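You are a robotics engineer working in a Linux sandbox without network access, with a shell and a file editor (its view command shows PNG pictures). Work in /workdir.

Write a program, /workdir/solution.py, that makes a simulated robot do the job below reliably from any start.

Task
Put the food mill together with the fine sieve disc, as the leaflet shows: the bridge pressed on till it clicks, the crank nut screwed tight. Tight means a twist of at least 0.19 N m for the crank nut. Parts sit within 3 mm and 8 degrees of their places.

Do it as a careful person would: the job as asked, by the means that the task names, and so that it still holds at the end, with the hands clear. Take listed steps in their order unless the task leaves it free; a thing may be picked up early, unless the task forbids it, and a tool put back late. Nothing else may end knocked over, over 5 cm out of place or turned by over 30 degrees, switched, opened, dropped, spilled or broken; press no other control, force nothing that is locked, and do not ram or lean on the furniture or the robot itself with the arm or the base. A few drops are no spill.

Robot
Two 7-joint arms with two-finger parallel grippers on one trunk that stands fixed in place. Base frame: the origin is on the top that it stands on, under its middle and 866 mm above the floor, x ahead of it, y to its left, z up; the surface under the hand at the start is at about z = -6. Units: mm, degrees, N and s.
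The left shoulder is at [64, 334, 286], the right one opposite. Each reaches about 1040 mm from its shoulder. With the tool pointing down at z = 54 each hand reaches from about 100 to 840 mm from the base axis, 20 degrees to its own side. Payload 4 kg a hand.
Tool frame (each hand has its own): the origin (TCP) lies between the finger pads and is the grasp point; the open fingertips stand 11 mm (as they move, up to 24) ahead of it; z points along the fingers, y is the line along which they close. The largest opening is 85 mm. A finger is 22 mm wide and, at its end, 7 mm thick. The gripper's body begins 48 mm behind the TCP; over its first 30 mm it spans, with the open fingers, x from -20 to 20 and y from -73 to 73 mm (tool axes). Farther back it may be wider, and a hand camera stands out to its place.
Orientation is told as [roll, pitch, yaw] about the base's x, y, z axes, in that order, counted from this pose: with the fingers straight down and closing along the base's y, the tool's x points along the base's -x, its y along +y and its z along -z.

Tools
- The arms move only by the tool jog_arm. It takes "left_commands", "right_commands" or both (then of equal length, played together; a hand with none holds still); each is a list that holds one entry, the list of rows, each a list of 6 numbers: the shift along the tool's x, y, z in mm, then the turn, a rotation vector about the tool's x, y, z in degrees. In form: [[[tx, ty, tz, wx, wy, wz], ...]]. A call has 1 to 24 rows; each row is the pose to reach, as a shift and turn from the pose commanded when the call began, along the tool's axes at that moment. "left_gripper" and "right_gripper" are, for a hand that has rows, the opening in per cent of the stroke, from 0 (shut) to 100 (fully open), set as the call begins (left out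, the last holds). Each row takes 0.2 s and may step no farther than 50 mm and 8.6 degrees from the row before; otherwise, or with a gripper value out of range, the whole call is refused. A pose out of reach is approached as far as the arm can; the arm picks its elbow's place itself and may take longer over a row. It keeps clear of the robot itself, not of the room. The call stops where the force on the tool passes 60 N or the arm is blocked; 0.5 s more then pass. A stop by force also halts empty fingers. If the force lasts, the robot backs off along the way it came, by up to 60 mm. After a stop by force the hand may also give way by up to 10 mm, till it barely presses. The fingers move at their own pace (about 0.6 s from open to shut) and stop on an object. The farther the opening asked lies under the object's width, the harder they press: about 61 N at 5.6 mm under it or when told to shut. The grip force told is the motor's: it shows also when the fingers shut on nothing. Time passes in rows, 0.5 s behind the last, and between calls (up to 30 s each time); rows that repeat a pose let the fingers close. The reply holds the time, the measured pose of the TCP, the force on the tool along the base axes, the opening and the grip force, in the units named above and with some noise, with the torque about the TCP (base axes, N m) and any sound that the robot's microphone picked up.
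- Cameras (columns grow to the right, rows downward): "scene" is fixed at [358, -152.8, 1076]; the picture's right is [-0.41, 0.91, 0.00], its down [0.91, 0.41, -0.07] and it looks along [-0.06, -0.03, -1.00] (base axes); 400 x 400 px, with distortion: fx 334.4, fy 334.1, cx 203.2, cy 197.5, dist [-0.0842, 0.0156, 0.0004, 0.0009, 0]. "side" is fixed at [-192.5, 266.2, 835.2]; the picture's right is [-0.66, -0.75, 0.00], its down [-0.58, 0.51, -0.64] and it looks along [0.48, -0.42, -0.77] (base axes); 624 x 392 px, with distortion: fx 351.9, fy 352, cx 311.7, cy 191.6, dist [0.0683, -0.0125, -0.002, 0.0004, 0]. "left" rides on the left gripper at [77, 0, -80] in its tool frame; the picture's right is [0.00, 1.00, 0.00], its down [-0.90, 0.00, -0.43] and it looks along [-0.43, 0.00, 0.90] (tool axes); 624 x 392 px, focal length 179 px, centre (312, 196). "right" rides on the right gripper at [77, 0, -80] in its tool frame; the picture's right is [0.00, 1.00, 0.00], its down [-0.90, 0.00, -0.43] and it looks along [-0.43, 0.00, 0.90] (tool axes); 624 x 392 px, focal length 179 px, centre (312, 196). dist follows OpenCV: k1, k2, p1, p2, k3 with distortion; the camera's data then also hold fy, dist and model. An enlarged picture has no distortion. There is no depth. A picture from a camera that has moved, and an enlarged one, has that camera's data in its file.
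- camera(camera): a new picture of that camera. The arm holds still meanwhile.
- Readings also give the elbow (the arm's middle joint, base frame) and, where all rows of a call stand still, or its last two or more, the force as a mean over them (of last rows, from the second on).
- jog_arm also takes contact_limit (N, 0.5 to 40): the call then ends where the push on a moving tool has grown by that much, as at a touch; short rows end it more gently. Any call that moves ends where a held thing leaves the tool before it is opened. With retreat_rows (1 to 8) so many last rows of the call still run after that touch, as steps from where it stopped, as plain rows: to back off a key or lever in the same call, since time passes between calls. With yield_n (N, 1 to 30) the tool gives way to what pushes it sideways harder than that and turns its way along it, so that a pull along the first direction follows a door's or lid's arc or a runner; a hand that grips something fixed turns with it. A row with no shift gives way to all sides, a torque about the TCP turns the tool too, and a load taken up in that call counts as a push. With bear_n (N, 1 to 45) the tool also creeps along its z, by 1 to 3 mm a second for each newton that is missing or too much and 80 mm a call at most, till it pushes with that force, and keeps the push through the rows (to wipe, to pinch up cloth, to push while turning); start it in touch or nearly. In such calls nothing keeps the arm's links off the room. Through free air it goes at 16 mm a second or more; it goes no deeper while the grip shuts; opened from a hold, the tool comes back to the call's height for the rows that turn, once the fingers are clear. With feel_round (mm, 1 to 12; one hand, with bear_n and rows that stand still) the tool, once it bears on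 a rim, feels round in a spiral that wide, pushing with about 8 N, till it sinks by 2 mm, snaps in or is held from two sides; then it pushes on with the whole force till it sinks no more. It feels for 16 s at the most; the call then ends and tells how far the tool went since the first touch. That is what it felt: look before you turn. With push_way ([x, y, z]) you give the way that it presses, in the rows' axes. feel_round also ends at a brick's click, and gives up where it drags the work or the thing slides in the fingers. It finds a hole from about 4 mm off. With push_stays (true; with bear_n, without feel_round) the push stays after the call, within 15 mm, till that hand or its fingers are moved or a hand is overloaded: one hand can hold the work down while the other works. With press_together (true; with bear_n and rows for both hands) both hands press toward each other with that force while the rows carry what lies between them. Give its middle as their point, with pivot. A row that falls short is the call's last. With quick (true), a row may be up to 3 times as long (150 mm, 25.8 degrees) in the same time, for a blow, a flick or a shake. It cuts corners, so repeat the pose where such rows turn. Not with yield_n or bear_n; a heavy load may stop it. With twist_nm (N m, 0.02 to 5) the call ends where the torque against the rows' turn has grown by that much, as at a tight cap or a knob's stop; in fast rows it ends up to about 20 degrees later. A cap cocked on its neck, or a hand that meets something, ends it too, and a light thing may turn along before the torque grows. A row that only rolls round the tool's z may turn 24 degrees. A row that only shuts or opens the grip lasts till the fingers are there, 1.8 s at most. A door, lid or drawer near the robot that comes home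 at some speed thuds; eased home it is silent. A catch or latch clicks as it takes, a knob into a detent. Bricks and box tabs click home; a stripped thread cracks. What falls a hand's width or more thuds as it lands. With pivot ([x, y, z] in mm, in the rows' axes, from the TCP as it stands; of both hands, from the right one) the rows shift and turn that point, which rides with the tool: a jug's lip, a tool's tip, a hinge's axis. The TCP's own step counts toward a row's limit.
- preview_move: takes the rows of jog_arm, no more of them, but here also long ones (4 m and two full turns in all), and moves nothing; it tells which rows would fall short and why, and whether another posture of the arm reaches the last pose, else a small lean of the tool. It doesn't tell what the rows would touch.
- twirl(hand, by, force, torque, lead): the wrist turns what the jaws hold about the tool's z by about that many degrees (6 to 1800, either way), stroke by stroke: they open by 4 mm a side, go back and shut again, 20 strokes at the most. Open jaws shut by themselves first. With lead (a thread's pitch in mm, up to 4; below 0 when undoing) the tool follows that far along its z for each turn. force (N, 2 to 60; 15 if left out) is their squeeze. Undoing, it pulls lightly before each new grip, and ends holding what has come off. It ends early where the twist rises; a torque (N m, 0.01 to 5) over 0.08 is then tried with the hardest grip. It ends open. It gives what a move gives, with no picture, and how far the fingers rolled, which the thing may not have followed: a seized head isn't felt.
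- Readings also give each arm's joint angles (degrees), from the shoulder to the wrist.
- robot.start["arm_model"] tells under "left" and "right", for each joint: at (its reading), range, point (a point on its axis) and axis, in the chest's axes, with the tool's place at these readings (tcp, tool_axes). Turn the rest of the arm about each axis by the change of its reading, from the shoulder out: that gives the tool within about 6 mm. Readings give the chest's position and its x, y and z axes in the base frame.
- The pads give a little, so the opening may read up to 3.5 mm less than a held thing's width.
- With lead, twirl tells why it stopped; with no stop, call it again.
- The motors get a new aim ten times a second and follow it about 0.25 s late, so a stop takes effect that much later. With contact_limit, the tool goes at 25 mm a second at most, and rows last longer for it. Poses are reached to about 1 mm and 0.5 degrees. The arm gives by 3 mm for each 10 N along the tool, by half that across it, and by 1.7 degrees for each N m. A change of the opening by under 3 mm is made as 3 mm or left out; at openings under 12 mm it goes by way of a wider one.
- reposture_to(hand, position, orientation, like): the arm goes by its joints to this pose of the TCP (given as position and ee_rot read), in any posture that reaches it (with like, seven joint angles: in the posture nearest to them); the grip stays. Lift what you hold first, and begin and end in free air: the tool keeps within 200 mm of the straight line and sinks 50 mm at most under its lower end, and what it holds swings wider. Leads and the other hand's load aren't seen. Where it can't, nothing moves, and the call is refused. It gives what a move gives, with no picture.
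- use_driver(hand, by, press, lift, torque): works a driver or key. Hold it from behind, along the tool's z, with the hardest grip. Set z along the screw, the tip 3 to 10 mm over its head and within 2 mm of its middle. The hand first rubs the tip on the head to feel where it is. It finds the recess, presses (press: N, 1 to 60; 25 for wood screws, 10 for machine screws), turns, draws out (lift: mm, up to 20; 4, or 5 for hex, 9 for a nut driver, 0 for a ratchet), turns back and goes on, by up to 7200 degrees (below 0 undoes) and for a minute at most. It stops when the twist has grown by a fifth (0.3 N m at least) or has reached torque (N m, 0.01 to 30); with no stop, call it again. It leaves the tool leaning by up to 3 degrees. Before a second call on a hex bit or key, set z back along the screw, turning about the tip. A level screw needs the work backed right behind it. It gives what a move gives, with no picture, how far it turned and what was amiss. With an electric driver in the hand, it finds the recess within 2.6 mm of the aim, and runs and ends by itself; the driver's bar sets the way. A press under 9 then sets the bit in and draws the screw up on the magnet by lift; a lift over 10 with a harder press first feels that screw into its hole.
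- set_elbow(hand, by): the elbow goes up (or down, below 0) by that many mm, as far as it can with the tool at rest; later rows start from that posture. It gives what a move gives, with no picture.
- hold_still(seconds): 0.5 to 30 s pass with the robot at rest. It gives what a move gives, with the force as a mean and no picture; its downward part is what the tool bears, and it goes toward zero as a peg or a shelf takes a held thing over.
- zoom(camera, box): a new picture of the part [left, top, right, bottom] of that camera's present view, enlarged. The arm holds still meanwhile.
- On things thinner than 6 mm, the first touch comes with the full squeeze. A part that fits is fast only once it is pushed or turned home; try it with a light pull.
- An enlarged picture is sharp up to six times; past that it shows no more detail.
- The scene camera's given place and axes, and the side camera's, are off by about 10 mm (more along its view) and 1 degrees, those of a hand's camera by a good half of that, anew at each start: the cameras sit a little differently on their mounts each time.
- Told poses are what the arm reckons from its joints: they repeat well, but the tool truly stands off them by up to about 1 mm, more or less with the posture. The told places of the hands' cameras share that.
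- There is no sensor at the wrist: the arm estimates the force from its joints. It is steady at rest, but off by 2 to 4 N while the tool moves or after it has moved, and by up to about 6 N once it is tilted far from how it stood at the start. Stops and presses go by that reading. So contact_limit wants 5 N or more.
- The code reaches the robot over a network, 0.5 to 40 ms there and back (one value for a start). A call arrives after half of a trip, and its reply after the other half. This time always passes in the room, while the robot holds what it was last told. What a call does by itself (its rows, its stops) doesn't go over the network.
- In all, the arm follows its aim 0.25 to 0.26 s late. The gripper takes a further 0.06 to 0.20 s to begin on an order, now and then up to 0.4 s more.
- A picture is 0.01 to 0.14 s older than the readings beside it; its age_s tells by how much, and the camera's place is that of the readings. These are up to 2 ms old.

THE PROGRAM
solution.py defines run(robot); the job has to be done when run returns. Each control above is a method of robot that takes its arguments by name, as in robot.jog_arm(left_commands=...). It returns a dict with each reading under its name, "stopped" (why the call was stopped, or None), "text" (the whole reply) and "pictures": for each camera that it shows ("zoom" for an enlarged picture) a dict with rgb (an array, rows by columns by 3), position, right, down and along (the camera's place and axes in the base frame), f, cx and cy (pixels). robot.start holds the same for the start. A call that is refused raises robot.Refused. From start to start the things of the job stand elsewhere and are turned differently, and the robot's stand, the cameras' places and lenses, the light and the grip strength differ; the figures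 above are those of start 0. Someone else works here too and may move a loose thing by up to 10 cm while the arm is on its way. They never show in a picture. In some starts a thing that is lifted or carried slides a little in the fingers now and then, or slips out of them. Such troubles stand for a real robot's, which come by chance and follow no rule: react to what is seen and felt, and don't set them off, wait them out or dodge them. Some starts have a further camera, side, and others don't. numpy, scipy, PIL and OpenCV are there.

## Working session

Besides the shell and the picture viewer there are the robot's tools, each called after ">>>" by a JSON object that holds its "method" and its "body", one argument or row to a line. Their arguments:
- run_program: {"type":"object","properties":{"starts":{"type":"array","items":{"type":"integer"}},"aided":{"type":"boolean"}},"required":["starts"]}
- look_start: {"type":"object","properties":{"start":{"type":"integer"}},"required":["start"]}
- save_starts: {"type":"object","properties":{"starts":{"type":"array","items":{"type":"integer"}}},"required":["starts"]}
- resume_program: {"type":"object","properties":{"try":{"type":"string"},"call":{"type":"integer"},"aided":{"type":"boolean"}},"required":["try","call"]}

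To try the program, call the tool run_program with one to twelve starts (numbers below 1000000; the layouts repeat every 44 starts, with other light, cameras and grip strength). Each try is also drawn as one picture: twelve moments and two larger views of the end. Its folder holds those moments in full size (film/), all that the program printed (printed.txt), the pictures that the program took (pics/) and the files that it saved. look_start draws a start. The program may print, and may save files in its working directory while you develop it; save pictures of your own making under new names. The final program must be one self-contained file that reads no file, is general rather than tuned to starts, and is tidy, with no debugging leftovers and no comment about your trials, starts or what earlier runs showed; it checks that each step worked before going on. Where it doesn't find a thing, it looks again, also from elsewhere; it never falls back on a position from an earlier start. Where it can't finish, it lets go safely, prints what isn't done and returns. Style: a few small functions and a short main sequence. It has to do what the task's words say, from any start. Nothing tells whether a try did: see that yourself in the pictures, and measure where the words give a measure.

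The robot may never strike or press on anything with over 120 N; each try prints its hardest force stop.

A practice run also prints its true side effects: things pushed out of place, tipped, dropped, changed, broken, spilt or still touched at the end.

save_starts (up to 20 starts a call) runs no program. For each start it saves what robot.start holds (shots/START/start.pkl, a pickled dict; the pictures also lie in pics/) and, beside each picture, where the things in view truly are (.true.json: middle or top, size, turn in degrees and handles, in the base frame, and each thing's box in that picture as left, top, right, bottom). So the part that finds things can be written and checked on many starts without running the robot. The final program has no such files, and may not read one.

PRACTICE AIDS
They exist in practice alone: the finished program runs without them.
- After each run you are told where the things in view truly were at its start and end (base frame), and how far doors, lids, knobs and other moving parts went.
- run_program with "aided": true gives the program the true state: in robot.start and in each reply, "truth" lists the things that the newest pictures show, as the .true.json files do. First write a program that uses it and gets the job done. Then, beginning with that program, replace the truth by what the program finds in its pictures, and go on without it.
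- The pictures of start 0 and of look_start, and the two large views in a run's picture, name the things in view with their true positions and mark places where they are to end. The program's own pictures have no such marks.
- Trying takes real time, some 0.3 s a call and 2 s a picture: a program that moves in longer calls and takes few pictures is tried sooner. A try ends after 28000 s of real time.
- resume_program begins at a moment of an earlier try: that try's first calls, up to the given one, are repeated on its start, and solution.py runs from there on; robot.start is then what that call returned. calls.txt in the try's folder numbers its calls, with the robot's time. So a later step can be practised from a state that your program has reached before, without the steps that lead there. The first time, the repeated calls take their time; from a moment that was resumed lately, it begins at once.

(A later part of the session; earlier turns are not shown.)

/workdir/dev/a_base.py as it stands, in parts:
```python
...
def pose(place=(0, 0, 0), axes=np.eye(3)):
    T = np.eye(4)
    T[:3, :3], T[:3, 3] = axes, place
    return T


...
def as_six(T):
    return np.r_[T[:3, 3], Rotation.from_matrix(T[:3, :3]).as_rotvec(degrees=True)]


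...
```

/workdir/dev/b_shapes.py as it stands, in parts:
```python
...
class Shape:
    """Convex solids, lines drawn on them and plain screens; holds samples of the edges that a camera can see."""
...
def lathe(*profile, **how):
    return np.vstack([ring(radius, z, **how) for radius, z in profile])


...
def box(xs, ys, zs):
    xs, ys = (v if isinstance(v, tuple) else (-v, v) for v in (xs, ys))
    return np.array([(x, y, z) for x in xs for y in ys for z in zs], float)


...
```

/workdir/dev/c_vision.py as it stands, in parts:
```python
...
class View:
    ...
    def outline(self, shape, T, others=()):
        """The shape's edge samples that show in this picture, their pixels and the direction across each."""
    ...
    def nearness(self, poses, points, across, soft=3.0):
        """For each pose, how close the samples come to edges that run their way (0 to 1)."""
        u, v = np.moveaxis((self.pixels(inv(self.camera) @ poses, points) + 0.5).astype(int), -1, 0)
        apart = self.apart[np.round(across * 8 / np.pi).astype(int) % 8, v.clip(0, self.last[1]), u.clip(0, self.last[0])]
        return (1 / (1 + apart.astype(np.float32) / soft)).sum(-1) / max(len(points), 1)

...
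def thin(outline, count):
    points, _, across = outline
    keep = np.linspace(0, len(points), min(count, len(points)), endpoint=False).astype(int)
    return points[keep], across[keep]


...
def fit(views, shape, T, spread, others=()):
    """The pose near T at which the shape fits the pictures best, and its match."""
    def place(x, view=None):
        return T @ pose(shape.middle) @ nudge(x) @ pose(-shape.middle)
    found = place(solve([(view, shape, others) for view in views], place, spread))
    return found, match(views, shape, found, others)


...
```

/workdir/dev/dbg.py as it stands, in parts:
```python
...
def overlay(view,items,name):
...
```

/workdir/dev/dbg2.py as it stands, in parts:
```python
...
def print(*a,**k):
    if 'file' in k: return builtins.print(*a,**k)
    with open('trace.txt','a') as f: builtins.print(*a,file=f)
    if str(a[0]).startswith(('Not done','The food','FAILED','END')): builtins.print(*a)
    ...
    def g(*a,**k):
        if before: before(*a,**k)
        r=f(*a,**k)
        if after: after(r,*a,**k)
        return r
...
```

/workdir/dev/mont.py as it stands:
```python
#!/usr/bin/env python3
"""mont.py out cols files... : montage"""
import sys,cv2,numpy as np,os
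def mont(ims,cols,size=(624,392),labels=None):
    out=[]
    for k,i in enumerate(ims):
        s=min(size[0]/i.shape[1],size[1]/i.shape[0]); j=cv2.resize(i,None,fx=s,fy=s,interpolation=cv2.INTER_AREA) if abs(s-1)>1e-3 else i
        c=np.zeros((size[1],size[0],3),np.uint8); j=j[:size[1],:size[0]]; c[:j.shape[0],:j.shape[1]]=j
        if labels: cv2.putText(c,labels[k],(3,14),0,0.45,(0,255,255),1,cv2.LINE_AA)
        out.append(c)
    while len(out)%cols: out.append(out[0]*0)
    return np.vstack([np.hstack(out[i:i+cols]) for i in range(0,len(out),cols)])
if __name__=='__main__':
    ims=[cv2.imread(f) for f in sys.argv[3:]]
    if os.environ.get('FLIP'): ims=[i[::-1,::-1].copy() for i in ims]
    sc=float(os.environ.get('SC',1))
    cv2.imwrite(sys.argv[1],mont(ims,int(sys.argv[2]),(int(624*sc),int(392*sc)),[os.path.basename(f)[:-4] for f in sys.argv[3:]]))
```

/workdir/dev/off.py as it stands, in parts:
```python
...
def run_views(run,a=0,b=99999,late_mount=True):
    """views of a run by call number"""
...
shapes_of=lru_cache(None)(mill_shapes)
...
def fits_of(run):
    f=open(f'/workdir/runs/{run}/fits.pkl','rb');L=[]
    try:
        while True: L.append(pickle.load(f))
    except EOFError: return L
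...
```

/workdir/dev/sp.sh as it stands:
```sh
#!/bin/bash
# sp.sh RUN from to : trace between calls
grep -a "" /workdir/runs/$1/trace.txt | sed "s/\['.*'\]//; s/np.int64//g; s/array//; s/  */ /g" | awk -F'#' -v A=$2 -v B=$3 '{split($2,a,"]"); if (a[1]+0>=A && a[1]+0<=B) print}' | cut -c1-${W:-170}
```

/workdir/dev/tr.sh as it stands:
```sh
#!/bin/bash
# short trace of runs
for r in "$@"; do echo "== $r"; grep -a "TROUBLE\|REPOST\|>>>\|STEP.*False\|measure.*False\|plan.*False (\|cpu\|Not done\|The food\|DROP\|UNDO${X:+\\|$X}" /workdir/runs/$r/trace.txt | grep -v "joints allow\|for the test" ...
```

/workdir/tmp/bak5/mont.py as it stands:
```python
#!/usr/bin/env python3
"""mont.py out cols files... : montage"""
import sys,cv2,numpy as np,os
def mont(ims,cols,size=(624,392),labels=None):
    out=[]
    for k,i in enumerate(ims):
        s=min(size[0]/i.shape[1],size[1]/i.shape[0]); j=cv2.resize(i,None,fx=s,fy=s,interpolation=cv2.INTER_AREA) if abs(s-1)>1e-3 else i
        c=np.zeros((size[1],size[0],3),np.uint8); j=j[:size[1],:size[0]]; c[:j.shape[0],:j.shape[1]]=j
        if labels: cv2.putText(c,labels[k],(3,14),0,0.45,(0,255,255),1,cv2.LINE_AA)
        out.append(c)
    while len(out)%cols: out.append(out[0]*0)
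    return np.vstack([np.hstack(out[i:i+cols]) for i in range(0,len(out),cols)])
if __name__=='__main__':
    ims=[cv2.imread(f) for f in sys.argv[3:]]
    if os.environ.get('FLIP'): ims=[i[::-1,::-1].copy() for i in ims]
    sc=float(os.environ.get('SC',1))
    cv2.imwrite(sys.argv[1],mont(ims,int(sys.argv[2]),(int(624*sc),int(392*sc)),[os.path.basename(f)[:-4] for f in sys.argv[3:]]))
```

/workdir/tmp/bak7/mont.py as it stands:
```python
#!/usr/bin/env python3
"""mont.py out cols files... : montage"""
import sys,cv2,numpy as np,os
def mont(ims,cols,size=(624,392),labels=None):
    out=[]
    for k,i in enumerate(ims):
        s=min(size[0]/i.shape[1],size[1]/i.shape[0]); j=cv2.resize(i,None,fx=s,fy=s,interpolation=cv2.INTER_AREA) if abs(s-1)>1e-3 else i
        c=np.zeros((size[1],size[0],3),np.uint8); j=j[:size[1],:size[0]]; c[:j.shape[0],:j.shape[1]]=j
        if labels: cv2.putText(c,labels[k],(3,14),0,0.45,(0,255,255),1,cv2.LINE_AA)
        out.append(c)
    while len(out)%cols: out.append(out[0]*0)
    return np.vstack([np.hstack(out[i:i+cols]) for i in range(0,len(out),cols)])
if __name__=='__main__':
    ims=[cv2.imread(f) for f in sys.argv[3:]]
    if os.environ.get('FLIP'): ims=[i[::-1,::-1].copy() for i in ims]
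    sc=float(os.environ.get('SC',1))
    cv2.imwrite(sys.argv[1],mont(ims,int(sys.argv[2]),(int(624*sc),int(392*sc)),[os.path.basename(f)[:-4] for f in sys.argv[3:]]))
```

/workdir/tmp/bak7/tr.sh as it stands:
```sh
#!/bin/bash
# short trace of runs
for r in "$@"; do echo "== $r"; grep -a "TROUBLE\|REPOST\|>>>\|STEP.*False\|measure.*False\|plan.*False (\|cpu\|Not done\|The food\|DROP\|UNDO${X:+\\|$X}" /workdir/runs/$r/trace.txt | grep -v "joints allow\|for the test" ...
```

>>> {"method": "run_program", "body": {
  "starts": [229,231,232,234,239,242]
}}

```text
start 229: the program ran to its end; ended at 1098 s after 532 calls; force stops 0; side effects: none; picture: runs/050_start229/film.png
truly, at the start (base frame, mm): food mill pan middle [296.0, 150.0, 44.0], turned -85.0 degrees; fine sieve disc middle [231.0, 415.0, 18.0], turned 165.0 degrees; mill paddle middle [334.0, -69.0, 44.0], turned 39.0 degrees; mill crank middle [351.0, -168.0, 33.0], turned -86.0 degrees; mill bridge middle [434.0, -99.0, 18.0], turned -86.0 degrees; crank nut middle [149.0, -120.0, -2.0], turned -177.0 degrees; nutcracker lever middle [662.0, 344.0, 196.0], turned to -0.0 degrees (shut 0.0, open 62.0); food mill leaflet middle [613.0, 20.0, 124.0], turned -88.0 degrees; nutcracker middle [632.0, 342.0, 28.0], turned -86.0 degrees; food mill right board middle [352.0, -105.0, 12.0], turned -86.0 degrees; hazelnut cup middle [318.0, -315.0, 29.0], turned -116.0 degrees; citrus press lever middle [653.0, 594.0, 323.0], turned to -0.0 degrees (shut 0.0, open 65.0); food mill left board middle [301.0, 439.0, -3.0], turned -84.0 degrees; coarse sieve disc middle [358.0, 500.0, 18.0], turned -84.0 degrees; muesli bowl middle [524.0, -427.0, 22.0], turned 94.0 degrees
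truly, at the end (base frame, mm): food mill pan middle [300.0, 156.0, 44.0], turned -88.0 degrees; fine sieve disc middle [342.0, 157.0, 32.0], turned 58.0 degrees; mill paddle middle [354.0, 157.0, 67.0], turned -90.0 degrees; mill crank middle [374.0, 160.0, 114.0], turned 5.0 degrees; mill bridge middle [343.0, 157.0, 89.0], turned 92.0 degrees; crank nut middle [344.0, 157.0, 112.0], turned -158.0 degrees; citrus press lever middle [653.0, 594.0, 323.0], turned to -0.0 degrees (shut 0.0, open 65.0); juice glass middle [242.0, 626.0, 33.0], turned 94.0 degrees; oat cup middle [328.0, -474.0, 29.0], turned -116.0 degrees; coarse sieve disc middle [358.0, 500.0, 18.0], turned -84.0 degrees; food mill left board middle [301.0, 439.0, -3.0], turned -84.0 degrees; muesli bowl middle [524.0, -427.0, 22.0], turned 94.0 degrees; hazelnut cup middle [318.0, -315.0, 29.0], turned -116.0 degrees; nutcracker lever middle [662.0, 344.0, 196.0], turned to -0.0 degrees (shut 0.0, open 62.0)
truly, parts that move: nutcracker lever turns from 0 (shut) to 62 (open) degrees: -0 at the start, -0 to -0 on the way, -0 at the end; citrus press lever turns from 0 (shut) to 65 (open) degrees: -0 at the start, -0 to -0 on the way, -0 at the end; oat flaker crank turns from 0 (shut) to 360 (open) degrees: 0 at the start, 0 to 0 on the way, 0 at the end
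The food mill is put together.

start 231: the program ran to its end; ended at 1205 s after 575 calls; force stops 0; side effects: none; picture: runs/050_start231/film.png
truly, at the start (base frame, mm): food mill pan middle [354.0, 116.0, 51.0], turned -101.0 degrees; fine sieve disc middle [301.0, 301.0, 24.0], turned 84.0 degrees; mill paddle middle [271.0, -67.0, 57.0], turned -84.0 degrees; mill crank middle [275.0, -202.0, 38.0], turned -104.0 degrees; mill bridge middle [373.0, -160.0, 22.0], turned -104.0 degrees; crank nut middle [165.0, -133.0, 15.0], turned -120.0 degrees; food mill leaflet middle [589.0, -93.0, 129.0], turned -103.0 degrees; food mill right board middle [295.0, -141.0, 16.0], turned -104.0 degrees; nutcracker lever middle [715.0, 205.0, 199.0], turned to -0.0 degrees (shut 0.0, open 62.0); hazelnut cup middle [215.0, -345.0, 34.0], turned -131.0 degrees; food mill left board middle [403.0, 383.0, 2.0], turned -101.0 degrees; coarse sieve disc middle [475.0, 427.0, 24.0], turned -101.0 degrees; muesli bowl middle [385.0, -506.0, 26.0], turned 79.0 degrees; citrus press lever middle [773.0, 448.0, 342.0], turned to -0.0 degrees (shut 0.0, open 65.0); nutcracker middle [685.0, 210.0, 33.0], turned -101.0 degrees
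truly, at the end (base frame, mm): food mill pan middle [353.0, 116.0, 51.0], turned -99.0 degrees; fine sieve disc middle [396.0, 110.0, 39.0], turned -37.0 degrees; mill paddle middle [408.0, 107.0, 75.0], turned -102.0 degrees; mill crank middle [429.0, 106.0, 125.0], turned -6.0 degrees; mill bridge middle [397.0, 109.0, 98.0], turned -99.0 degrees; crank nut middle [398.0, 110.0, 122.0], turned 86.0 degrees; juice glass middle [381.0, 584.0, 41.0], turned 79.0 degrees; muesli bowl middle [385.0, -506.0, 26.0], turned 79.0 degrees; oat cup middle [185.0, -502.0, 34.0], turned -131.0 degrees; oat flaker crank middle [611.0, -579.0, 93.0], turned to 0.0 degrees (shut 0.0, open 360.0); coarse sieve disc middle [475.0, 427.0, 24.0], turned -101.0 degrees; food mill left board middle [403.0, 383.0, 2.0], turned -101.0 degrees; hazelnut cup middle [215.0, -345.0, 34.0], turned -131.0 degrees; raclette pan middle [336.0, 798.0, 7.0], turned -11.0 degrees; raclette pan middle [433.0, 779.0, 7.0], turned -11.0 degrees
truly, parts that move: nutcracker lever turns from 0 (shut) to 62 (open) degrees: -0 at the start, -0 to -0 on the way, -0 at the end; citrus press lever turns from 0 (shut) to 65 (open) degrees: -0 at the start, -0 to -0 on the way, -0 at the end; oat flaker crank turns from 0 (shut) to 360 (open) degrees: 0 at the start, 0 to 0 on the way, 0 at the end
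The food mill is put together.

start 232: the program ran to its end; ended at 1237 s after 587 calls; force stops 0; side effects: none; picture: runs/050_start232/film.png
truly, at the start (base frame, mm): food mill pan middle [342.0, 139.0, 50.0], turned -106.0 degrees; fine sieve disc middle [295.0, 397.0, 24.0], turned -37.0 degrees; mill paddle middle [341.0, -16.0, 29.0], turned 97.0 degrees; mill crank middle [265.0, -200.0, 37.0], turned -101.0 degrees; mill bridge middle [364.0, -154.0, 22.0], turned -101.0 degrees; crank nut middle [183.0, -236.0, 15.0], turned 154.0 degrees; nut mill crank middle [663.0, -194.0, 95.0], turned to 0.0 degrees (shut 0.0, open 360.0); food mill leaflet middle [562.0, -67.0, 130.0], turned -99.0 degrees; nutcracker lever middle [701.0, 216.0, 220.0], turned to -0.0 degrees (shut 0.0, open 62.0); food mill right board middle [282.0, -138.0, 17.0], turned -101.0 degrees; food mill left board middle [376.0, 396.0, 3.0], turned -102.0 degrees; nutcracker middle [668.0, 222.0, 37.0], turned -101.0 degrees; coarse sieve disc middle [449.0, 434.0, 24.0], turned -102.0 degrees; muesli bowl middle [366.0, -494.0, 28.0], turned 79.0 degrees; hazelnut cup middle [196.0, -332.0, 35.0], turned -131.0 degrees; oat flaker crank middle [592.0, -567.0, 95.0], turned to 0.0 degrees (shut 0.0, open 360.0)
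truly, at the end (base frame, mm): food mill pan middle [340.0, 140.0, 50.0], turned -108.0 degrees; fine sieve disc middle [380.0, 127.0, 39.0], turned 9.0 degrees; mill paddle middle [391.0, 123.0, 74.0], turned -112.0 degrees; mill crank middle [411.0, 118.0, 121.0], turned -16.0 degrees; mill bridge middle [381.0, 127.0, 95.0], turned -109.0 degrees; crank nut middle [382.0, 126.0, 118.0], turned -100.0 degrees; juice glass middle [362.0, 597.0, 42.0], turned 79.0 degrees; muesli bowl middle [366.0, -494.0, 28.0], turned 79.0 degrees; oat cup middle [166.0, -490.0, 35.0], turned -131.0 degrees; oat flaker crank middle [592.0, -567.0, 95.0], turned to 0.0 degrees (shut 0.0, open 360.0); coarse sieve disc middle [449.0, 434.0, 24.0], turned -102.0 degrees; food mill left board middle [376.0, 396.0, 3.0], turned -102.0 degrees; raclette pan middle [317.0, 810.0, 9.0], turned -11.0 degrees; hazelnut cup middle [196.0, -332.0, 35.0], turned -131.0 degrees; raclette pan middle [414.0, 792.0, 9.0], turned -11.0 degrees; citrus press lever middle [751.0, 461.0, 331.0], turned to -0.0 degrees (shut 0.0, open 65.0)
truly, parts that move: nut mill crank turns from 0 (shut) to 360 (open) degrees: 0 at the start, 0 to 0 on the way, 0 at the end; nutcracker lever turns from 0 (shut) to 62 (open) degrees: -0 at the start, -0 to -0 on the way, -0 at the end; oat flaker crank turns from 0 (shut) to 360 (open) degrees: 0 at the start, 0 to 0 on the way, 0 at the end; citrus press lever turns from 0 (shut) to 65 (open) degrees: -0 at the start, -0 to -0 on the way, -0 at the end
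The food mill is put together.

start 234: the program ran to its end; ended at 1138 s after 544 calls; force stops 0; side effects: none; picture: runs/050_start234/film.png
truly, at the start (base frame, mm): food mill pan middle [325.0, 112.0, 45.0], turned -85.0 degrees; fine sieve disc middle [220.0, 272.0, 19.0], turned 9.0 degrees; mill paddle middle [305.0, -96.0, 53.0], turned -66.0 degrees; mill crank middle [355.0, -216.0, 34.0], turned -86.0 degrees; mill bridge middle [443.0, -148.0, 18.0], turned -86.0 degrees; crank nut middle [250.0, -244.0, 11.0], turned -165.0 degrees; food mill right board middle [355.0, -155.0, 13.0], turned -86.0 degrees; hazelnut cup middle [324.0, -365.0, 29.0], turned -116.0 degrees; food mill leaflet middle [621.0, -43.0, 124.0], turned -90.0 degrees; nutcracker lever middle [659.0, 297.0, 189.0], turned to -0.0 degrees (shut 0.0, open 62.0); muesli bowl middle [531.0, -475.0, 17.0], turned 94.0 degrees
truly, at the end (base frame, mm): food mill pan middle [326.0, 113.0, 45.0], turned -84.0 degrees; fine sieve disc middle [369.0, 117.0, 34.0], turned -37.0 degrees; mill paddle middle [381.0, 117.0, 69.0], turned -88.0 degrees; mill crank middle [401.0, 121.0, 118.0], turned 8.0 degrees; mill bridge middle [370.0, 117.0, 92.0], turned 95.0 degrees; crank nut middle [371.0, 117.0, 115.0], turned -139.0 degrees; citrus press lever middle [653.0, 547.0, 339.0], turned to -0.0 degrees (shut 0.0, open 65.0); juice glass middle [238.0, 575.0, 34.0], turned 94.0 degrees; oat cup middle [336.0, -525.0, 29.0], turned -116.0 degrees; coarse sieve disc middle [368.0, 442.0, 19.0], turned -88.0 degrees; hazelnut cup middle [324.0, -365.0, 29.0], turned -116.0 degrees; food mill left board middle [308.0, 383.0, -3.0], turned -88.0 degrees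; muesli bowl middle [531.0, -475.0, 17.0], turned 94.0 degrees; raclette pan middle [334.0, 784.0, 2.0], turned 4.0 degrees; raclette pan middle [236.0, 777.0, 2.0], turned 4.0 degrees; raclette pan middle [431.0, 792.0, 2.0], turned 4.0 degrees
truly, parts that move: nutcracker lever turns from 0 (shut) to 62 (open) degrees: -0 at the start, -0 to -0 on the way, -0 at the end; citrus press lever turns from 0 (shut) to 65 (open) degrees: -0 at the start, -0 to -0 on the way, -0 at the end; spinner lid turns from 0 (shut) to 100 (open) degrees: -0 at the start, -0 to -0 on the way, -0 at the end
The food mill is put together.

start 239: the program ran to its end; ended at 1430 s after 658 calls; force stops 0; side effects: none; picture: runs/050_start239/film.png
truly, at the start (base frame, mm): food mill pan middle [319.0, 79.0, 47.0], turned -97.0 degrees; fine sieve disc middle [236.0, 315.0, 23.0], turned 13.0 degrees; mill paddle middle [322.0, -109.0, 47.0], turned 166.0 degrees; mill crank middle [262.0, -253.0, 35.0], turned -100.0 degrees; mill bridge middle [360.0, -209.0, 20.0], turned -100.0 degrees; crank nut middle [173.0, -168.0, 13.0], turned 66.0 degrees; nutcracker lever middle [690.0, 166.0, 209.0], turned to -0.0 degrees (shut 0.0, open 62.0); food mill leaflet middle [564.0, -145.0, 128.0], turned -104.0 degrees; nutcracker middle [658.0, 172.0, 33.0], turned -100.0 degrees; food mill left board middle [367.0, 346.0, 2.0], turned -98.0 degrees; food mill right board middle [278.0, -194.0, 15.0], turned -100.0 degrees; coarse sieve disc middle [436.0, 389.0, 23.0], turned -98.0 degrees; hazelnut cup middle [194.0, -389.0, 33.0], turned -130.0 degrees; muesli bowl middle [367.0, -548.0, 25.0], turned 80.0 degrees; citrus press lever middle [738.0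, 411.0, 324.0], turned to -0.0 degrees (shut 0.0, open 65.0); oat flaker crank middle [593.0, -619.0, 92.0], turned to 0.0 degrees (shut 0.0, open 360.0)
truly, at the end (base frame, mm): food mill pan middle [315.0, 80.0, 47.0], turned -94.0 degrees; fine sieve disc middle [357.0, 78.0, 36.0], turned -66.0 degrees; mill paddle middle [368.0, 76.0, 71.0], turned -97.0 degrees; mill crank middle [388.0, 77.0, 117.0], turned -2.0 degrees; mill bridge middle [357.0, 77.0, 92.0], turned -95.0 degrees; crank nut middle [358.0, 77.0, 115.0], turned 59.0 degrees; juice glass middle [348.0, 542.0, 36.0], turned 80.0 degrees; muesli bowl middle [367.0, -548.0, 25.0], turned 80.0 degrees; oat cup middle [166.0, -547.0, 33.0], turned -130.0 degrees; oat flaker crank middle [593.0, -619.0, 92.0], turned to 0.0 degrees (shut 0.0, open 360.0); hazelnut cup middle [194.0, -389.0, 33.0], turned -130.0 degrees; raclette pan middle [397.0, 738.0, 6.0], turned -10.0 degrees; raclette pan middle [301.0, 755.0, 6.0], turned -10.0 degrees; coarse sieve disc middle [436.0, 389.0, 23.0], turned -98.0 degrees; raclette pan middle [494.0, 720.0, 6.0], turned -10.0 degrees; food mill left board middle [367.0, 346.0, 2.0], turned -98.0 degrees
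truly, parts that move: nutcracker lever turns from 0 (shut) to 62 (open) degrees: -0 at the start, -0 to -0 on the way, -0 at the end; citrus press lever turns from 0 (shut) to 65 (open) degrees: -0 at the start, -0 to -0 on the way, -0 at the end; oat flaker crank turns from 0 (shut) to 360 (open) degrees: 0 at the start, 0 to 0 on the way, 0 at the end
The food mill is put together.

start 242: the program ran to its end; ended at 1158 s after 557 calls; force stops 0; side effects: none; picture: runs/050_start242/film.png
truly, at the start (base frame, mm): food mill pan middle [314.0, -15.0, 52.0], turned -93.0 degrees; fine sieve disc middle [169.0, 179.0, 21.0], turned 159.0 degrees; mill paddle middle [295.0, -215.0, 57.0], turned -72.0 degrees; mill crank middle [332.0, -346.0, 38.0], turned -92.0 degrees; mill bridge middle [427.0, -284.0, 22.0], turned -92.0 degrees; crank nut middle [247.0, -315.0, 16.0], turned 96.0 degrees; nutcracker lever middle [697.0, 135.0, 224.0], turned to -0.0 degrees (shut 0.0, open 62.0); hazelnut cup middle [285.0, -487.0, 35.0], turned -122.0 degrees; muesli bowl middle [480.0, -619.0, 25.0], turned 88.0 degrees; food mill leaflet middle [598.0, -147.0, 130.0], turned -92.0 degrees; oat cup middle [281.0, -647.0, 35.0], turned -122.0 degrees; citrus press lever middle [707.0, 385.0, 335.0], turned to -0.0 degrees (shut 0.0, open 65.0); food mill right board middle [339.0, -282.0, 17.0], turned -92.0 degrees; oat flaker crank middle [714.0, -655.0, 95.0], turned to 0.0 degrees (shut 0.0, open 360.0)
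truly, at the end (base frame, mm): food mill pan middle [312.0, -15.0, 52.0], turned -92.0 degrees; fine sieve disc middle [358.0, -17.0, 41.0], turned 168.0 degrees; mill paddle middle [369.0, -18.0, 77.0], turned -95.0 degrees; mill crank middle [389.0, -17.0, 127.0], turned 0.0 degrees; mill bridge middle [357.0, -17.0, 100.0], turned 88.0 degrees; crank nut middle [358.0, -17.0, 124.0], turned 20.0 degrees; oat cup middle [281.0, -647.0, 35.0], turned -122.0 degrees; hazelnut cup middle [285.0, -487.0, 35.0], turned -122.0 degrees; juice glass middle [300.0, 456.0, 39.0], turned 88.0 degrees; raclette pan middle [319.0, 657.0, 9.0], turned -2.0 degrees; muesli bowl middle [480.0, -619.0, 25.0], turned 88.0 degrees; raclette pan middle [417.0, 654.0, 9.0], turned -2.0 degrees; raclette pan middle [221.0, 660.0, 9.0], turned -2.0 degrees; raclette pan middle [515.0, 652.0, 9.0], turned -2.0 degrees; raclette grill power button middle [449.0, 790.0, 25.0], slid to -0.0 (shut 0.0, open 3.0); raclette cheese slice middle [114.0, 692.0, 6.0]
truly, parts that move: nutcracker lever turns from 0 (shut) to 62 (open) degrees: -0 at the start, -0 to -0 on the way, -0 at the end; citrus press lever turns from 0 (shut) to 65 (open) degrees: -0 at the start, -0 to -0 on the way, -0 at the end; oat flaker crank turns from 0 (shut) to 360 (open) degrees: 0 at the start, 0 to 0 on the way, 0 at the end; raclette grill power button slides from 0 (shut) to 3 (open) mm: -0 at the start, -0 to -0 on the way, -0 at the end; nut mill crank turns from 0 (shut) to 360 (open) degrees: 0 at the start, 0 to 0 on the way, 0 at the end
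The food mill is put together.
```

```bash
cd /workdir; cp dev/[a-g]_*.py tmp/bak10; bash dev/tr.sh $(cd runs; ls -d 050*) | grep -v "heard: snap\|^cpu\|The food"; for r in runs/049* runs/050*; do grep -a "stroke" $r/trace.txt | awk '{for(i=1;i<=NF;i++) if($i=="stroke") printf "%s/%s ",$(i+1),$(i+2)} END {print ""}'; done
```

```text
== 050_start229
 >>> [ 673 #281] jog_arm 8 the left tool went since the first touch: [3.0, 1.2, -0.1]
== 050_start231
 >>> [ 448 #191] jog_arm 8 the right tool went since the first touch: [-1.1, 2.7, -1.8]
 >>> [ 607 #249] jog_arm 8 the right tool went since the first touch: [0.1, 2.5, -8.3]
 >>> [ 607 #249] jog_arm 8 stopped in row 4 (right hand): it sank and bears again, or is held from two sides; the commanded pose i
 >>> [ 616 #250] jog_arm 8 the right tool went since the first touch: [1.3, 1.4, 0.0]
 >>> [ 753 #301] jog_arm 8 the left tool went since the first touch: [1.5, -2.3, -0.1]
== 050_start232
[ 294 #121] measure paddle False
[ 313 #130] plan paddle False ('right', ([-10.2, 51.9, -1.5]), 'lean 16/3 cost 7.3', '[305.8 -22.7 21.6] up[ 0.99 0.09 -0.11] h96.
 >>> [ 512 #223] jog_arm 8 the right tool went since the first touch: [-0.3, 0.4, -2.2]
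 >>> [ 664 #280] jog_arm 8 the right tool went since the first touch: [0.3, 3.6, -18.8]
 >>> [ 664 #280] jog_arm 8 stopped in row 4 (right hand): it sank and bears again, or is held from two sides; the commanded pose i
[ 705 #300] measure nut False [-0.48, -0.28, 0.06]
== 050_start234
[ 336 #141] TROUBLE it slides in the fingers 
 >>> [ 522 #232] jog_arm 8 the right tool went since the first touch: [-0.1, -1.3, -1.3]
== 050_start239
 >>> [ 594 #253] jog_arm 8 the right tool went since the first touch: [-0.1, 2.4, -18.5]
 >>> [ 594 #253] jog_arm 8 stopped in row 4 (right hand): it sank and bears again, or is held from two sides; the commanded pose i
 >>> [ 705 #295] jog_arm heard: thud
 >>> [ 705 #295] jog_arm stopped in row 6 (left hand): the held thing left the tool; the commanded pose is now the measured one
[ 706 #295] TROUBLE it slipped out of the fingers 
[ 725 #307] measure nut False [-0.21, -0.14, -0.23]
[ 887 #355] TROUBLE something is in the way of the fingers 
 >>> [ 1003 #402] jog_arm 8 the left tool went since the first touch: [0.9, 1.9, -0.6]
== 050_start242
[ 336 #142] TROUBLE it slides in the fingers 
 >>> [ 407 #186] jog_arm 8 the right tool went since the first touch: [-2.1, 1.8, 0.2]
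 >>> [ 766 #331] jog_arm 8 the right tool went since the first touch: [1.5, 1.0, 0.0]
inf/0 inf/0 inf/0 inf/0 inf/0 inf/0 inf/0 inf/120 90/210 18/228 18/246 
inf/0 inf/0 inf/0 inf/0 inf/0 inf/0 inf/0 inf/0 240/60 inf/102 84/186 12/198 36/234 24/258 18/276 
inf/0 inf/0 inf/0 inf/0 inf/0 inf/0 inf/0 222/42 inf/102 102/204 12/216 42/258 6/264 12/276 
inf/0 inf/0 inf/0 inf/0 inf/0 inf/0 inf/0 inf/30 144/162 54/216 42/258 12/270 12/282 
inf/0 inf/0 inf/0 inf/0 inf/0 inf/0 inf/0 inf/0 inf/0 150/120 12/132 12/144 72/216 24/240 12/252 
inf/0 inf/0 inf/0 inf/0 inf/0 inf/0 inf/0 inf/0 54/54 162/186 18/204 12/216 
inf/0 inf/0 inf/0 inf/0 inf/0 inf/0 inf/0 inf/0 84/54 126/168 12/180 54/234 12/246 12/258 
inf/0 inf/0 inf/0 inf/0 inf/0 inf/0 inf/0 inf/0 inf/0 210/60 inf/132 90/222 30/252 30/282 12/294 
inf/0 inf/0 inf/0 inf/0 inf/0 inf/0 inf/0 inf/0 120/60 132/192 18/210 36/240 6/246 
inf/0 inf/0 inf/0 inf/0 inf/0 inf/0 222/42 inf/102 54/156 24/180 12/192 
inf/0 inf/0 inf/0 inf/0 inf/0 inf/0 inf/0 inf/0 inf/0 72/42 132/174 36/210 24/234 12/246 
inf/0 inf/0 inf/0 inf/0 inf/0 inf/0 198/48 inf/96 42/138 36/174 12/186 12/198 
```

```bash
cd /workdir; cat > tmp/k1.py <<'E'
exec(open('/workdir/dev/off.py').read())
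for d in sorted(glob.glob('/workdir/runs/04[79]*')+glob.glob('/workdir/runs/050*')):
    run=os.path.basename(d); F=fits_of(run); G={}
    for f in F: G[f['nos'][-1],f['by'],f['name']]=f
    G=list(G.values())
    i=next((k for k,f in enumerate(G) if f['by']=='review' and f['name']=='crank'),None)
    if i is None: continue
    j=max(k for k,f in enumerate(G[:i]) if f['by']=='review' and f['name']=='paddle')
    pan=G[j-1]['T']; pad=G[j]['T']; top=(pad@pose(72*Z))[:3,3]
    L=[f for f in G[j:i] if f['by']=='check_load']
    print(run[9:],'pad s%.2f base'%G[j]['score'],(pad-pan)[:3,3].round(1),'top',(top-pan[:3,3])[:2].round(1),'crank',(G[i]['T']-G[i-1]['T'])[:2,3].round(1),'pan moved',(G[i-1]['T']-pan)[:2,3].round(1),'loads',[as_six(inv(f['T0'])@f['T'])[[0,2]].round(1).tolist() for f in L[:3]])
E
python3 tmp/k1.py | sed 's/  */ /g'; W=150 bash dev/sp.sh 050_start232 255 292 | grep -v sightings
```

```text
114 pad s0.75 base [ -0.9 0.3 -52.7] top [-0.6 -0.1] crank [-0.3 -1.3] pan moved [-1.2 -2.1] loads [[-0.2, 0.6], [0.1, -0.2], [0.3, 0.5]]
157 pad s0.81 base [ 1.1 -0.5 -54.7] top [ 0.8 -0.4] crank [0.4 0.5] pan moved [0.5 0.1] loads [[4.8, -3.9], [0.3, -0.4], [-1.0, 1.3]]
170 pad s0.82 base [ 0.1 -0.2 -52.4] top [-0.1 -0.1] crank [-0.2 -0.4] pan moved [-0.2 -0.2] loads [[-0.3, -0.7], [-0.2, 0.1], [-0.4, -0.3]]
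90 pad s0.82 base [ 0. 0.5 -55.5] top [-0.1 0. ] crank [0. 0.1] pan moved [ 0.3 -0. ] loads [[-0.2, 0.8], [-0.5, -0.4], [0.4, 0.4]]
177 pad s0.83 base [ -0.2 -0.1 -52.4] top [-0.1 -0.2] crank [ 0.1 -0.5] pan moved [-0.3 -0.2] loads [[-0.2, -1.8], [0.3, 0.3], [-0.2, 0.0]]
179 pad s0.83 base [ 0.2 0.4 -52.8] top [0.1 0.3] crank [0.6 0.6] pan moved [-0.5 1. ] loads [[-0.3, -0.4], [0.9, 0.7], [-0.1, 0.0]]
181 pad s0.81 base [ 0.3 -1. -52.7] top [ 0.1 -0.7] crank [ 0.2 -0.4] pan moved [ 0. -0.1] loads [[-1.8, -0.4], [0.3, 0.1], [0.0, 0.0]]
182 pad s0.87 base [ 0.6 0.6 -53.1] top [0.5 0.2] crank [ 0.6 -0.2] pan moved [-0.1 0.1] loads [[4.2, -4.2], [-1.0, 1.0], [-0.0, -0.1]]
186 pad s0.79 base [ 0.5 -1. -54.4] top [ 0.4 -0.9] crank [ 0.5 -0.4] pan moved [0. 0.1] loads [[-1.8, -1.5], [0.7, 0.7], [-0.7, -0.7]]
209 pad s0.83 base [ 0.3 -0.2 -52.3] top [ 0.1 -0.6] crank [ 0.6 -0.4] pan moved [-0.3 -0. ] loads [[-0.5, -2.2], [-0.5, -0.1], [-0.2, -0.3]]
229 pad s0.80 base [ 0.5 -0.2 -52. ] top [ 0.3 -0.4] crank [ 0.7 -0.6] pan moved [-0.2 0. ] loads [[-0.8, -0.9], [0.8, 0.9], [0.0, 0.1]]
231 pad s0.82 base [ 0.5 -0.9 -54. ] top [ 0.2 -1.1] crank [ 0.9 -0.9] pan moved [-2. -3.2] loads [[2.6, -2.1], [1.2, -1.3], [-0.1, 0.1]]
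232 pad s0.76 base [ -0. -0.4 -52. ] top [-0. -0.2] crank [-0.1 0.5] pan moved [ 0.3 -0. ] loads [[4.9, -0.8], [0.9, -0.7], [0.8, -1.1]]
234 pad s0.82 base [ 0.2 0.5 -54. ] top [-0.1 -0.1] crank [-0.1 0. ] pan moved [-0.4 -0.1] loads [[0.5, -0.5], [0.1, 0.1], [-0.4, -0.0]]
239 pad s0.73 base [ 0. 0.6 -51.1] top [-0. -0.2] crank [0.3 0.3] pan moved [0. 0.1] loads [[4.1, -1.3], [0.5, -0.4], [-0.1, 0.1]]
242 pad s0.83 base [ -0.3 0.5 -54.2] top [-0.5 0.2] crank [-0.8 0.5] pan moved [-0.3 -0. ] loads [[-1.2, -0.5], [0.1, 0.2], [-0.7, -0.5]]
 fit [ 629 #255] still_there crank 0.86 [ 270.1 -172.1 14.7] up[-0.8 0.8] h-100.8 d [ 0.8 -0.3 0.2 -0. -0. -0.1]
 fit [ 641 #263] check_load crank 0.84 [ 269. -175.9 44.2] up[-0.4 0. ] h-102.4 d [ 4.9 -0.1 -0.8 -0.8 0.5 -1.3]
[ 641 #263] picked crank 22.8 of 22.4 slid [ 4.9 -0.1 -0.8 -0.8 0.5 -1.3]
 fit [ 650 #268] still_there pan 0.95 [382. 128.1 90.7] up[-0.1 0.2] h-106.3 d [-0.1 -0. -0.3 -0. -0. 0.5]
 fit [ 650 #269] check_load crank 0.83 [382.1 128.7 184.1] up[ 1.2 -0.3] h90.5 d [ 0.9 0.2 -0.7 1.2 -0.2 0.5]
 fit [ 655 #271] check_load crank 0.83 [382. 128.5 129. ] up[-0.1 -1. ] h90.4 d [ 0.8 0.1 -1.1 -0.3 -0.9 -0.2]
 fit [ 655 #272] still_there pan 0.93 [382.3 128.1 90.9] up[-0. 0.2] h-106.4 d [-0. 0.3 0.2 -0. -0. -0. ]
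 >>> [ 664 #280] jog_arm 8 right joints allow a turn about the tool's z of: [70.0, -360.0]
 >>> [ 664 #280] jog_arm 8 the right tool went since the first touch: [0.3, 3.6, -18.8]
 >>> [ 664 #280] jog_arm 8 stopped in row 4 (right hand): it sank and bears again, or is held from two sides; the commanded pose is now the measured o
[ 670 #280] lowered -2.6 off [ 4.3 0.1 -2.5 0.6 -0.8 -0. ] F [-1.3 -0.7 2.4]
 fit [ 685 #290] review pan 0.91 [382.2 127.8 90.9] up[-0. 0.2] h-106.4 d [ 0.3 -0. -0. 0. 0. -0. ]
 fit [ 685 #290] review crank 0.83 [382.1 128.3 100.3] up[-3.2 2.1] h90.7 d [ 0.3 0.2 0.5 -3.3 2.1 0.3]
[ 685 #290] STEP put on the crank True
```

```bash
cd /workdir; cat > tmp/k2.py <<'E'
exec(open('/workdir/dev/off.py').read())
ims=[]
for d in sorted(glob.glob('/workdir/runs/04[79]*')+glob.glob('/workdir/runs/050*')):
    run=os.path.basename(d); F=[f for f in fits_of(run) if f['by']=='check_load' and f['name']=='crank']
    if not F: continue
    f=F[0]; v,=run_views(run,f['nos'][0],f['nos'][0]).values(); sh=shapes_of(v.d['scale'])['crank']; o=[]
    for k in (1,4,12):
        T,s=fit([v],sh,f['T0'],[k]*6); o.append('%.2f n%.3f %s'%(s,v.nearness(T[None],*thin(v.outline(sh,T),400))[0],as_six(inv(f['T0'])@T)[[0,2,4]].round(1)))
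    print(run[9:],' | '.join(o))
    if run[9:] in('232','182'): ims.append(np.hstack([overlay(v,[(sh,T,())],None) for T in (f['T'],fit([v],sh,f['T0'],[1]*6)[0])]))
cv2.imwrite('tmp/a.png',np.vstack(ims))
E
python3 tmp/k2.py | sed 's/  */ /g'
```

```text
114 0.89 n0.837 [-0.2 0.6 -0.1] | 0.84 n0.828 [-0.2 0.6 -0.2] | 0.85 n0.831 [-0.2 0.6 -0.2]
157 0.73 n0.768 [-1. 1.4 0.4] | 0.78 n0.800 [ 4.8 -3.8 -2.2] | 0.82 n0.792 [ 4.5 -3.3 -1.4]
170 0.95 n0.873 [-0.3 -0.7 -0.2] | 0.95 n0.876 [-0.3 -0.7 -0.2] | 0.95 n0.875 [-0.3 -0.7 -0.2]
90 0.91 n0.852 [-0.2 0.8 -0.5] | 0.92 n0.848 [-0.2 0.8 -0.5] | 0.92 n0.848 [-0.2 0.8 -0.5]
177 0.91 n0.824 [-0.1 -1.6 -0. ] | 0.86 n0.833 [-0.2 -1.8 0.1] | 0.85 n0.832 [-0.2 -1.8 0.1]
179 0.81 n0.810 [-0.3 -0.4 -0.3] | 0.84 n0.815 [-0.3 -0.4 -0.3] | 0.83 n0.820 [-0.2 -0.3 -0.3]
181 0.88 n0.856 [-1.6 -0.2 0. ] | 0.84 n0.850 [-1.8 -0.4 0.2] | 0.86 n0.856 [-1.8 -0.4 0.2]
182 0.68 n0.770 [ 1.3 -1.2 -0.8] | 0.84 n0.828 [ 4.2 -4.2 -2.6] | 0.84 n0.827 [ 4.2 -4.3 -2.6]
186 0.88 n0.841 [-1.1 -0.9 -0.1] | 0.87 n0.827 [-1.8 -1.5 0.3] | 0.86 n0.827 [-1.7 -1.5 0.3]
209 0.82 n0.788 [-0.7 -1.2 0.4] | 0.90 n0.849 [-0.5 -2.2 -0. ] | 0.90 n0.849 [-0.5 -2.2 -0. ]
229 0.90 n0.866 [-0.8 -0.9 0.3] | 0.87 n0.852 [-0.8 -0.9 0.3] | 0.87 n0.852 [-0.8 -0.9 0.3]
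231 0.78 n0.795 [ 0.7 -0.4 0.3] | 0.85 n0.804 [ 2.6 -2.1 -0.7] | 0.84 n0.814 [ 3.1 -2.6 -1. ]
232 0.72 n0.770 [0.9 1.9 1.2] | 0.84 n0.828 [ 4.9 -0.8 0.5] | 0.84 n0.831 [ 5.6 -1.4 0.2]
234 0.83 n0.852 [ 0.5 -0.5 0. ] | 0.83 n0.852 [ 0.5 -0.5 0. ] | 0.83 n0.852 [ 0.5 -0.5 0. ]
239 0.81 n0.810 [ 1. 0.7 -0.5] | 0.80 n0.807 [ 4.1 -1.3 -1.5] | 0.80 n0.807 [ 4.1 -1.3 -1.5]
242 0.86 n0.843 [-1.2 -0.4 0. ] | 0.88 n0.845 [-1.2 -0.5 0. ] | 0.88 n0.845 [-1.2 -0.5 0. ]
```

View /workdir/tmp/a.png

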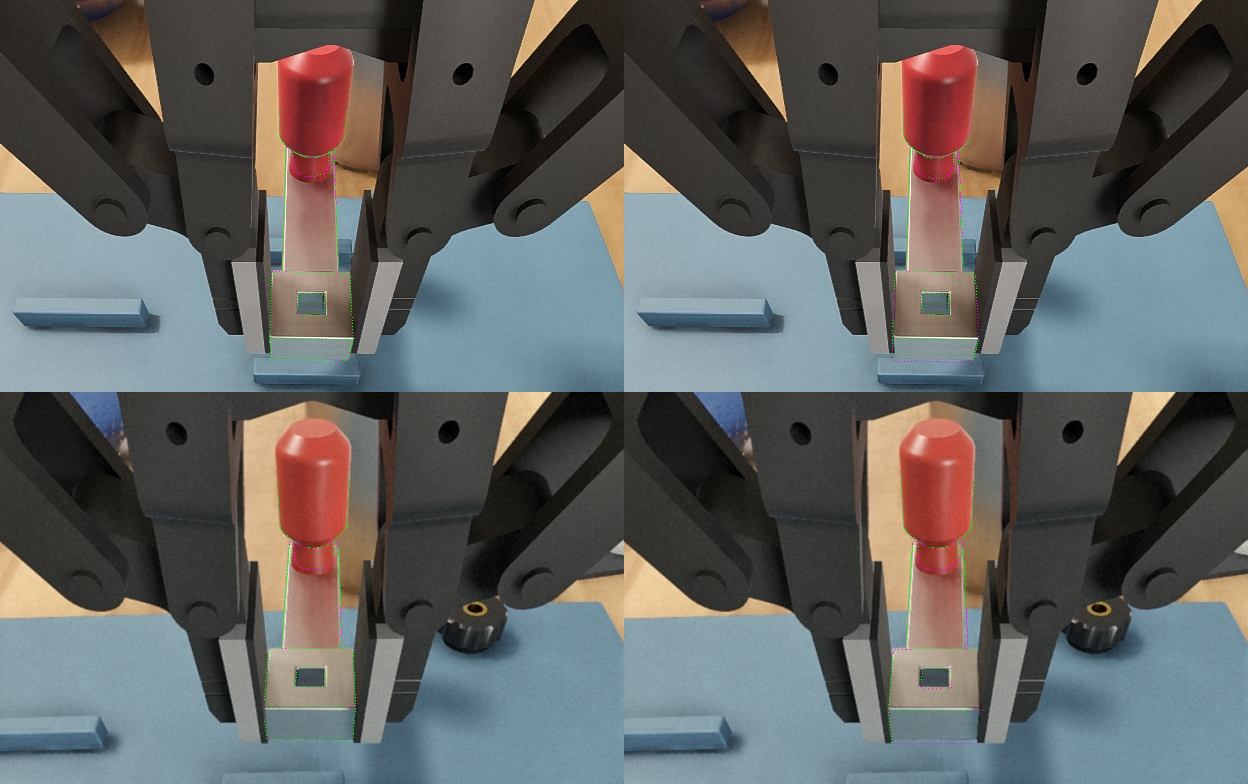

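```bash
cd /workdir; cat > tmp/k3.py <<'E'
import os; os.environ['OMP_NUM_THREADS']=os.environ['OPENBLAS_NUM_THREADS']='1'
exec(open('/workdir/dev/off.py').read())
cv2.setNumThreads(1)
def crank(s,hy=12,hx=12,ay=8.9,hole=3.85,kr=11,top=12):
    return Shape(solids=[box(hx, hy, (0, top)), box((11, 76), ay, (2.9, 8.9)), lathe((6.5, 8.9), (6.5, 17.5), x=64),
                    lathe((6.5, 16.2), (kr, 20.6), (kr, 41.3), (6.6, 45.8), x=64)],
            lines=[(box(hole, hole, [z])[[0, 1, 3, 2, 0]], facing) for z, facing in ((12, Z), (0, -Z))],scale=s)
C=[]
for d in sorted(glob.glob('/workdir/runs/04[79]*')+glob.glob('/workdir/runs/050*')):
    run=os.path.basename(d); A=fits_of(run); F=[f for f in A if f['by']=='check_load' and f['name']=='crank']
    if not F: continue
    f=F[0]; v,=run_views(run,f['nos'][0],f['nos'][0]).values(); st=[g for g in A if g['by']=='still_there' and g['name']=='crank'][0]
    C.append((v,f['T0']@pose(as_six(inv(st['T0'])@st['T'])[0]*X),(inv(v.tool)@f['T0'])[0,0]<0))
C.sort(key=lambda c:c[2]); print([int(c[2]) for c in C])
def one(k):
    R=[(lambda T,s:(as_six(inv(T0)@T)[0],s))(*fit([v],crank(v.d['scale'],**k),T0,[4]*6)) for v,T0,_ in C]; R=np.array(R)
    return k,R[:,0].round(1),'rms %.2f score %.3f'%(R[:,0].std()**2+R[:,0].mean()**2,R[:,1].mean())
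from multiprocessing import Pool
with Pool(2) as P:
    for r in P.imap(one,[{},dict(hy=11.6),dict(ay=8.5),dict(hy=11.6,ay=8.5),dict(hy=11.6,ay=8.5,hx=11.7),dict(hy=11.6,ay=8.5,hx=11.8,top=11.8),dict(hy=11.7,ay=8.7,hx=11.8,top=11.8),dict(hole=3.7),dict(kr=10.8)]): print(*r)
E
python3 tmp/k3.py | tr -d '\n' | sed 's/  */ /g; s/{/\n{/g'
```

```text
[0, 0, 0, 0, 0, 0, 0, 0, 0, 0, 0, 1, 1, 1, 1, 1]
{} [ 0.5 -0.3 -0.3 0. 0.3 -0.9 -1.2 -1.1 -0.5 0.5 -0.6 4.5 3.9 2.8 4.9 4.8] rms 5.93 score 0.850
{'hy': 11.6} [ 0.6 -0.2 -0.3 0. 0.3 -0.8 -1.2 -0.9 -0.5 0.6 -0.6 3.2 1.8 2. 2.2 1.5] rms 1.79 score 0.863
{'ay': 8.5} [ 0.5 -0.1 -0.3 -0. 0.2 -0.9 -1. -0.9 -0.4 0.6 -0.4 3.2 3.3 3.6 4.4 3.3] rms 4.24 score 0.850
{'hy': 11.6, 'ay': 8.5} [ 0.5 0.1 -0.3 0. 0.3 -0.8 -1.1 -0.8 -0.5 0.6 -0.4 3.4 0.2 1.9 2.2 1.3] rms 1.58 score 0.849
{'hy': 11.6, 'ay': 8.5, 'hx': 11.7} [ 0.5 0. -0.3 0. 0.2 -1. -1.1 -0.8 -0.5 0.7 -0.4 2.4 0.6 2.4 2.2 1.3] rms 1.41 score 0.891
{'hy': 11.6, 'ay': 8.5, 'hx': 11.8, 'top': 11.8} [ 0.5 -0.2 -0.3 0.1 0.2 -0.9 -1.2 -0.8 -0.5 0.6 -0.5 1.2 -0.6 3. 1.2 1.4] rms 1.14 score 0.841
{'hy': 11.7, 'ay': 8.7, 'hx': 11.8, 'top': 11.8} [ 0.6 0.3 -0.3 -0. 0.3 -1. -1.1 -0.8 -0.5 0.3 -0.4 3.9 0.5 0.5 2.7 1.7] rms 1.86 score 0.836
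{'hole': 3.7} [ 0.5 -0.2 -0.3 0. 0.3 -0.9 -1.2 -0.9 -0.5 0.5 -0.7 4.1 3.7 3.6 5. 3.7] rms 5.45 score 0.869
{'kr': 10.8} [ 0.6 -0.4 -1.6 0. 1.2 -0.4 -1.1 -1.4 -0.6 -0.1 -0.4 4.1 3.5 4.2 5.1 4.9] rms 6.51 score 0.820
```

```bash
cd /workdir; sed -i 's/for r in P.imap(one,.*/for r in P.imap(one,[dict(hy=h,hx=h,ay=a,hole=o) for h in (11.5,11.65) for a in (8.5,8.7) for o in (3.7,3.8)]): print(*r)/' tmp/k3.py; python3 tmp/k3.py | tr -d '\n' | sed 's/  */ /g; s/{/\n{/g'
```

```text
[0, 0, 0, 0, 0, 0, 0, 0, 0, 0, 0, 1, 1, 1, 1, 1]
{'hy': 11.5, 'hx': 11.5, 'ay': 8.5, 'hole': 3.7} [ 0.5 0. -0.3 -0.6 0.2 -1.1 -1.3 -0.4 -0.6 0.4 -0.5 2.9 -0.2 0.9 0.9 0.5] rms 0.91 score 0.907
{'hy': 11.5, 'hx': 11.5, 'ay': 8.5, 'hole': 3.8} [ 0.5 0.2 -0.3 0. 0.2 -1.1 -1.3 -0.4 -0.5 0.3 -0.4 2.2 -0.6 -0.3 1.2 0.5] rms 0.68 score 0.852
{'hy': 11.5, 'hx': 11.5, 'ay': 8.7, 'hole': 3.7} [ 1.1 0. -0.4 0. 0.3 -0.9 -1.2 -0.6 -0.6 0.3 -0.4 4.7 -0. 0.5 1.3 0.5] rms 1.81 score 0.844
{'hy': 11.5, 'hx': 11.5, 'ay': 8.7, 'hole': 3.8} [ 0.5 0. -0.4 0.1 0.3 -1. -1.2 -0.5 0.1 0.3 -0.4 2.6 1.3 0.5 1.4 0.5] rms 0.91 score 0.884
{'hy': 11.65, 'hx': 11.65, 'ay': 8.5, 'hole': 3.7} [ 0.5 -0.1 -0.3 0. 0.3 -0.9 -1.2 -0.6 -0.5 0.7 -0.5 2.2 0.9 1.9 2.3 1.9] rms 1.39 score 0.853
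{'hy': 11.65, 'hx': 11.65, 'ay': 8.5, 'hole': 3.8} [ 0.5 0.1 -0.3 0. 0.2 -1. -1.1 -0.6 -0.5 0.7 -0.5 3.1 0.3 2.4 2.5 2. ] rms 1.85 score 0.910
{'hy': 11.65, 'hx': 11.65, 'ay': 8.7, 'hole': 3.7} [ 1. 0.1 -0.3 -0. 0.3 -1.1 -1.3 -0.7 0.1 0.3 -0.6 2.4 2.3 0.3 2.4 2. ] rms 1.60 score 0.827
{'hy': 11.65, 'hx': 11.65, 'ay': 8.7, 'hole': 3.8} [ 1. 0. -0.3 0. 0.3 -0.8 -1.1 -0.6 -0.6 0.3 -0.4 2.9 1.6 1.4 2.4 1.9] rms 1.62 score 0.846
```

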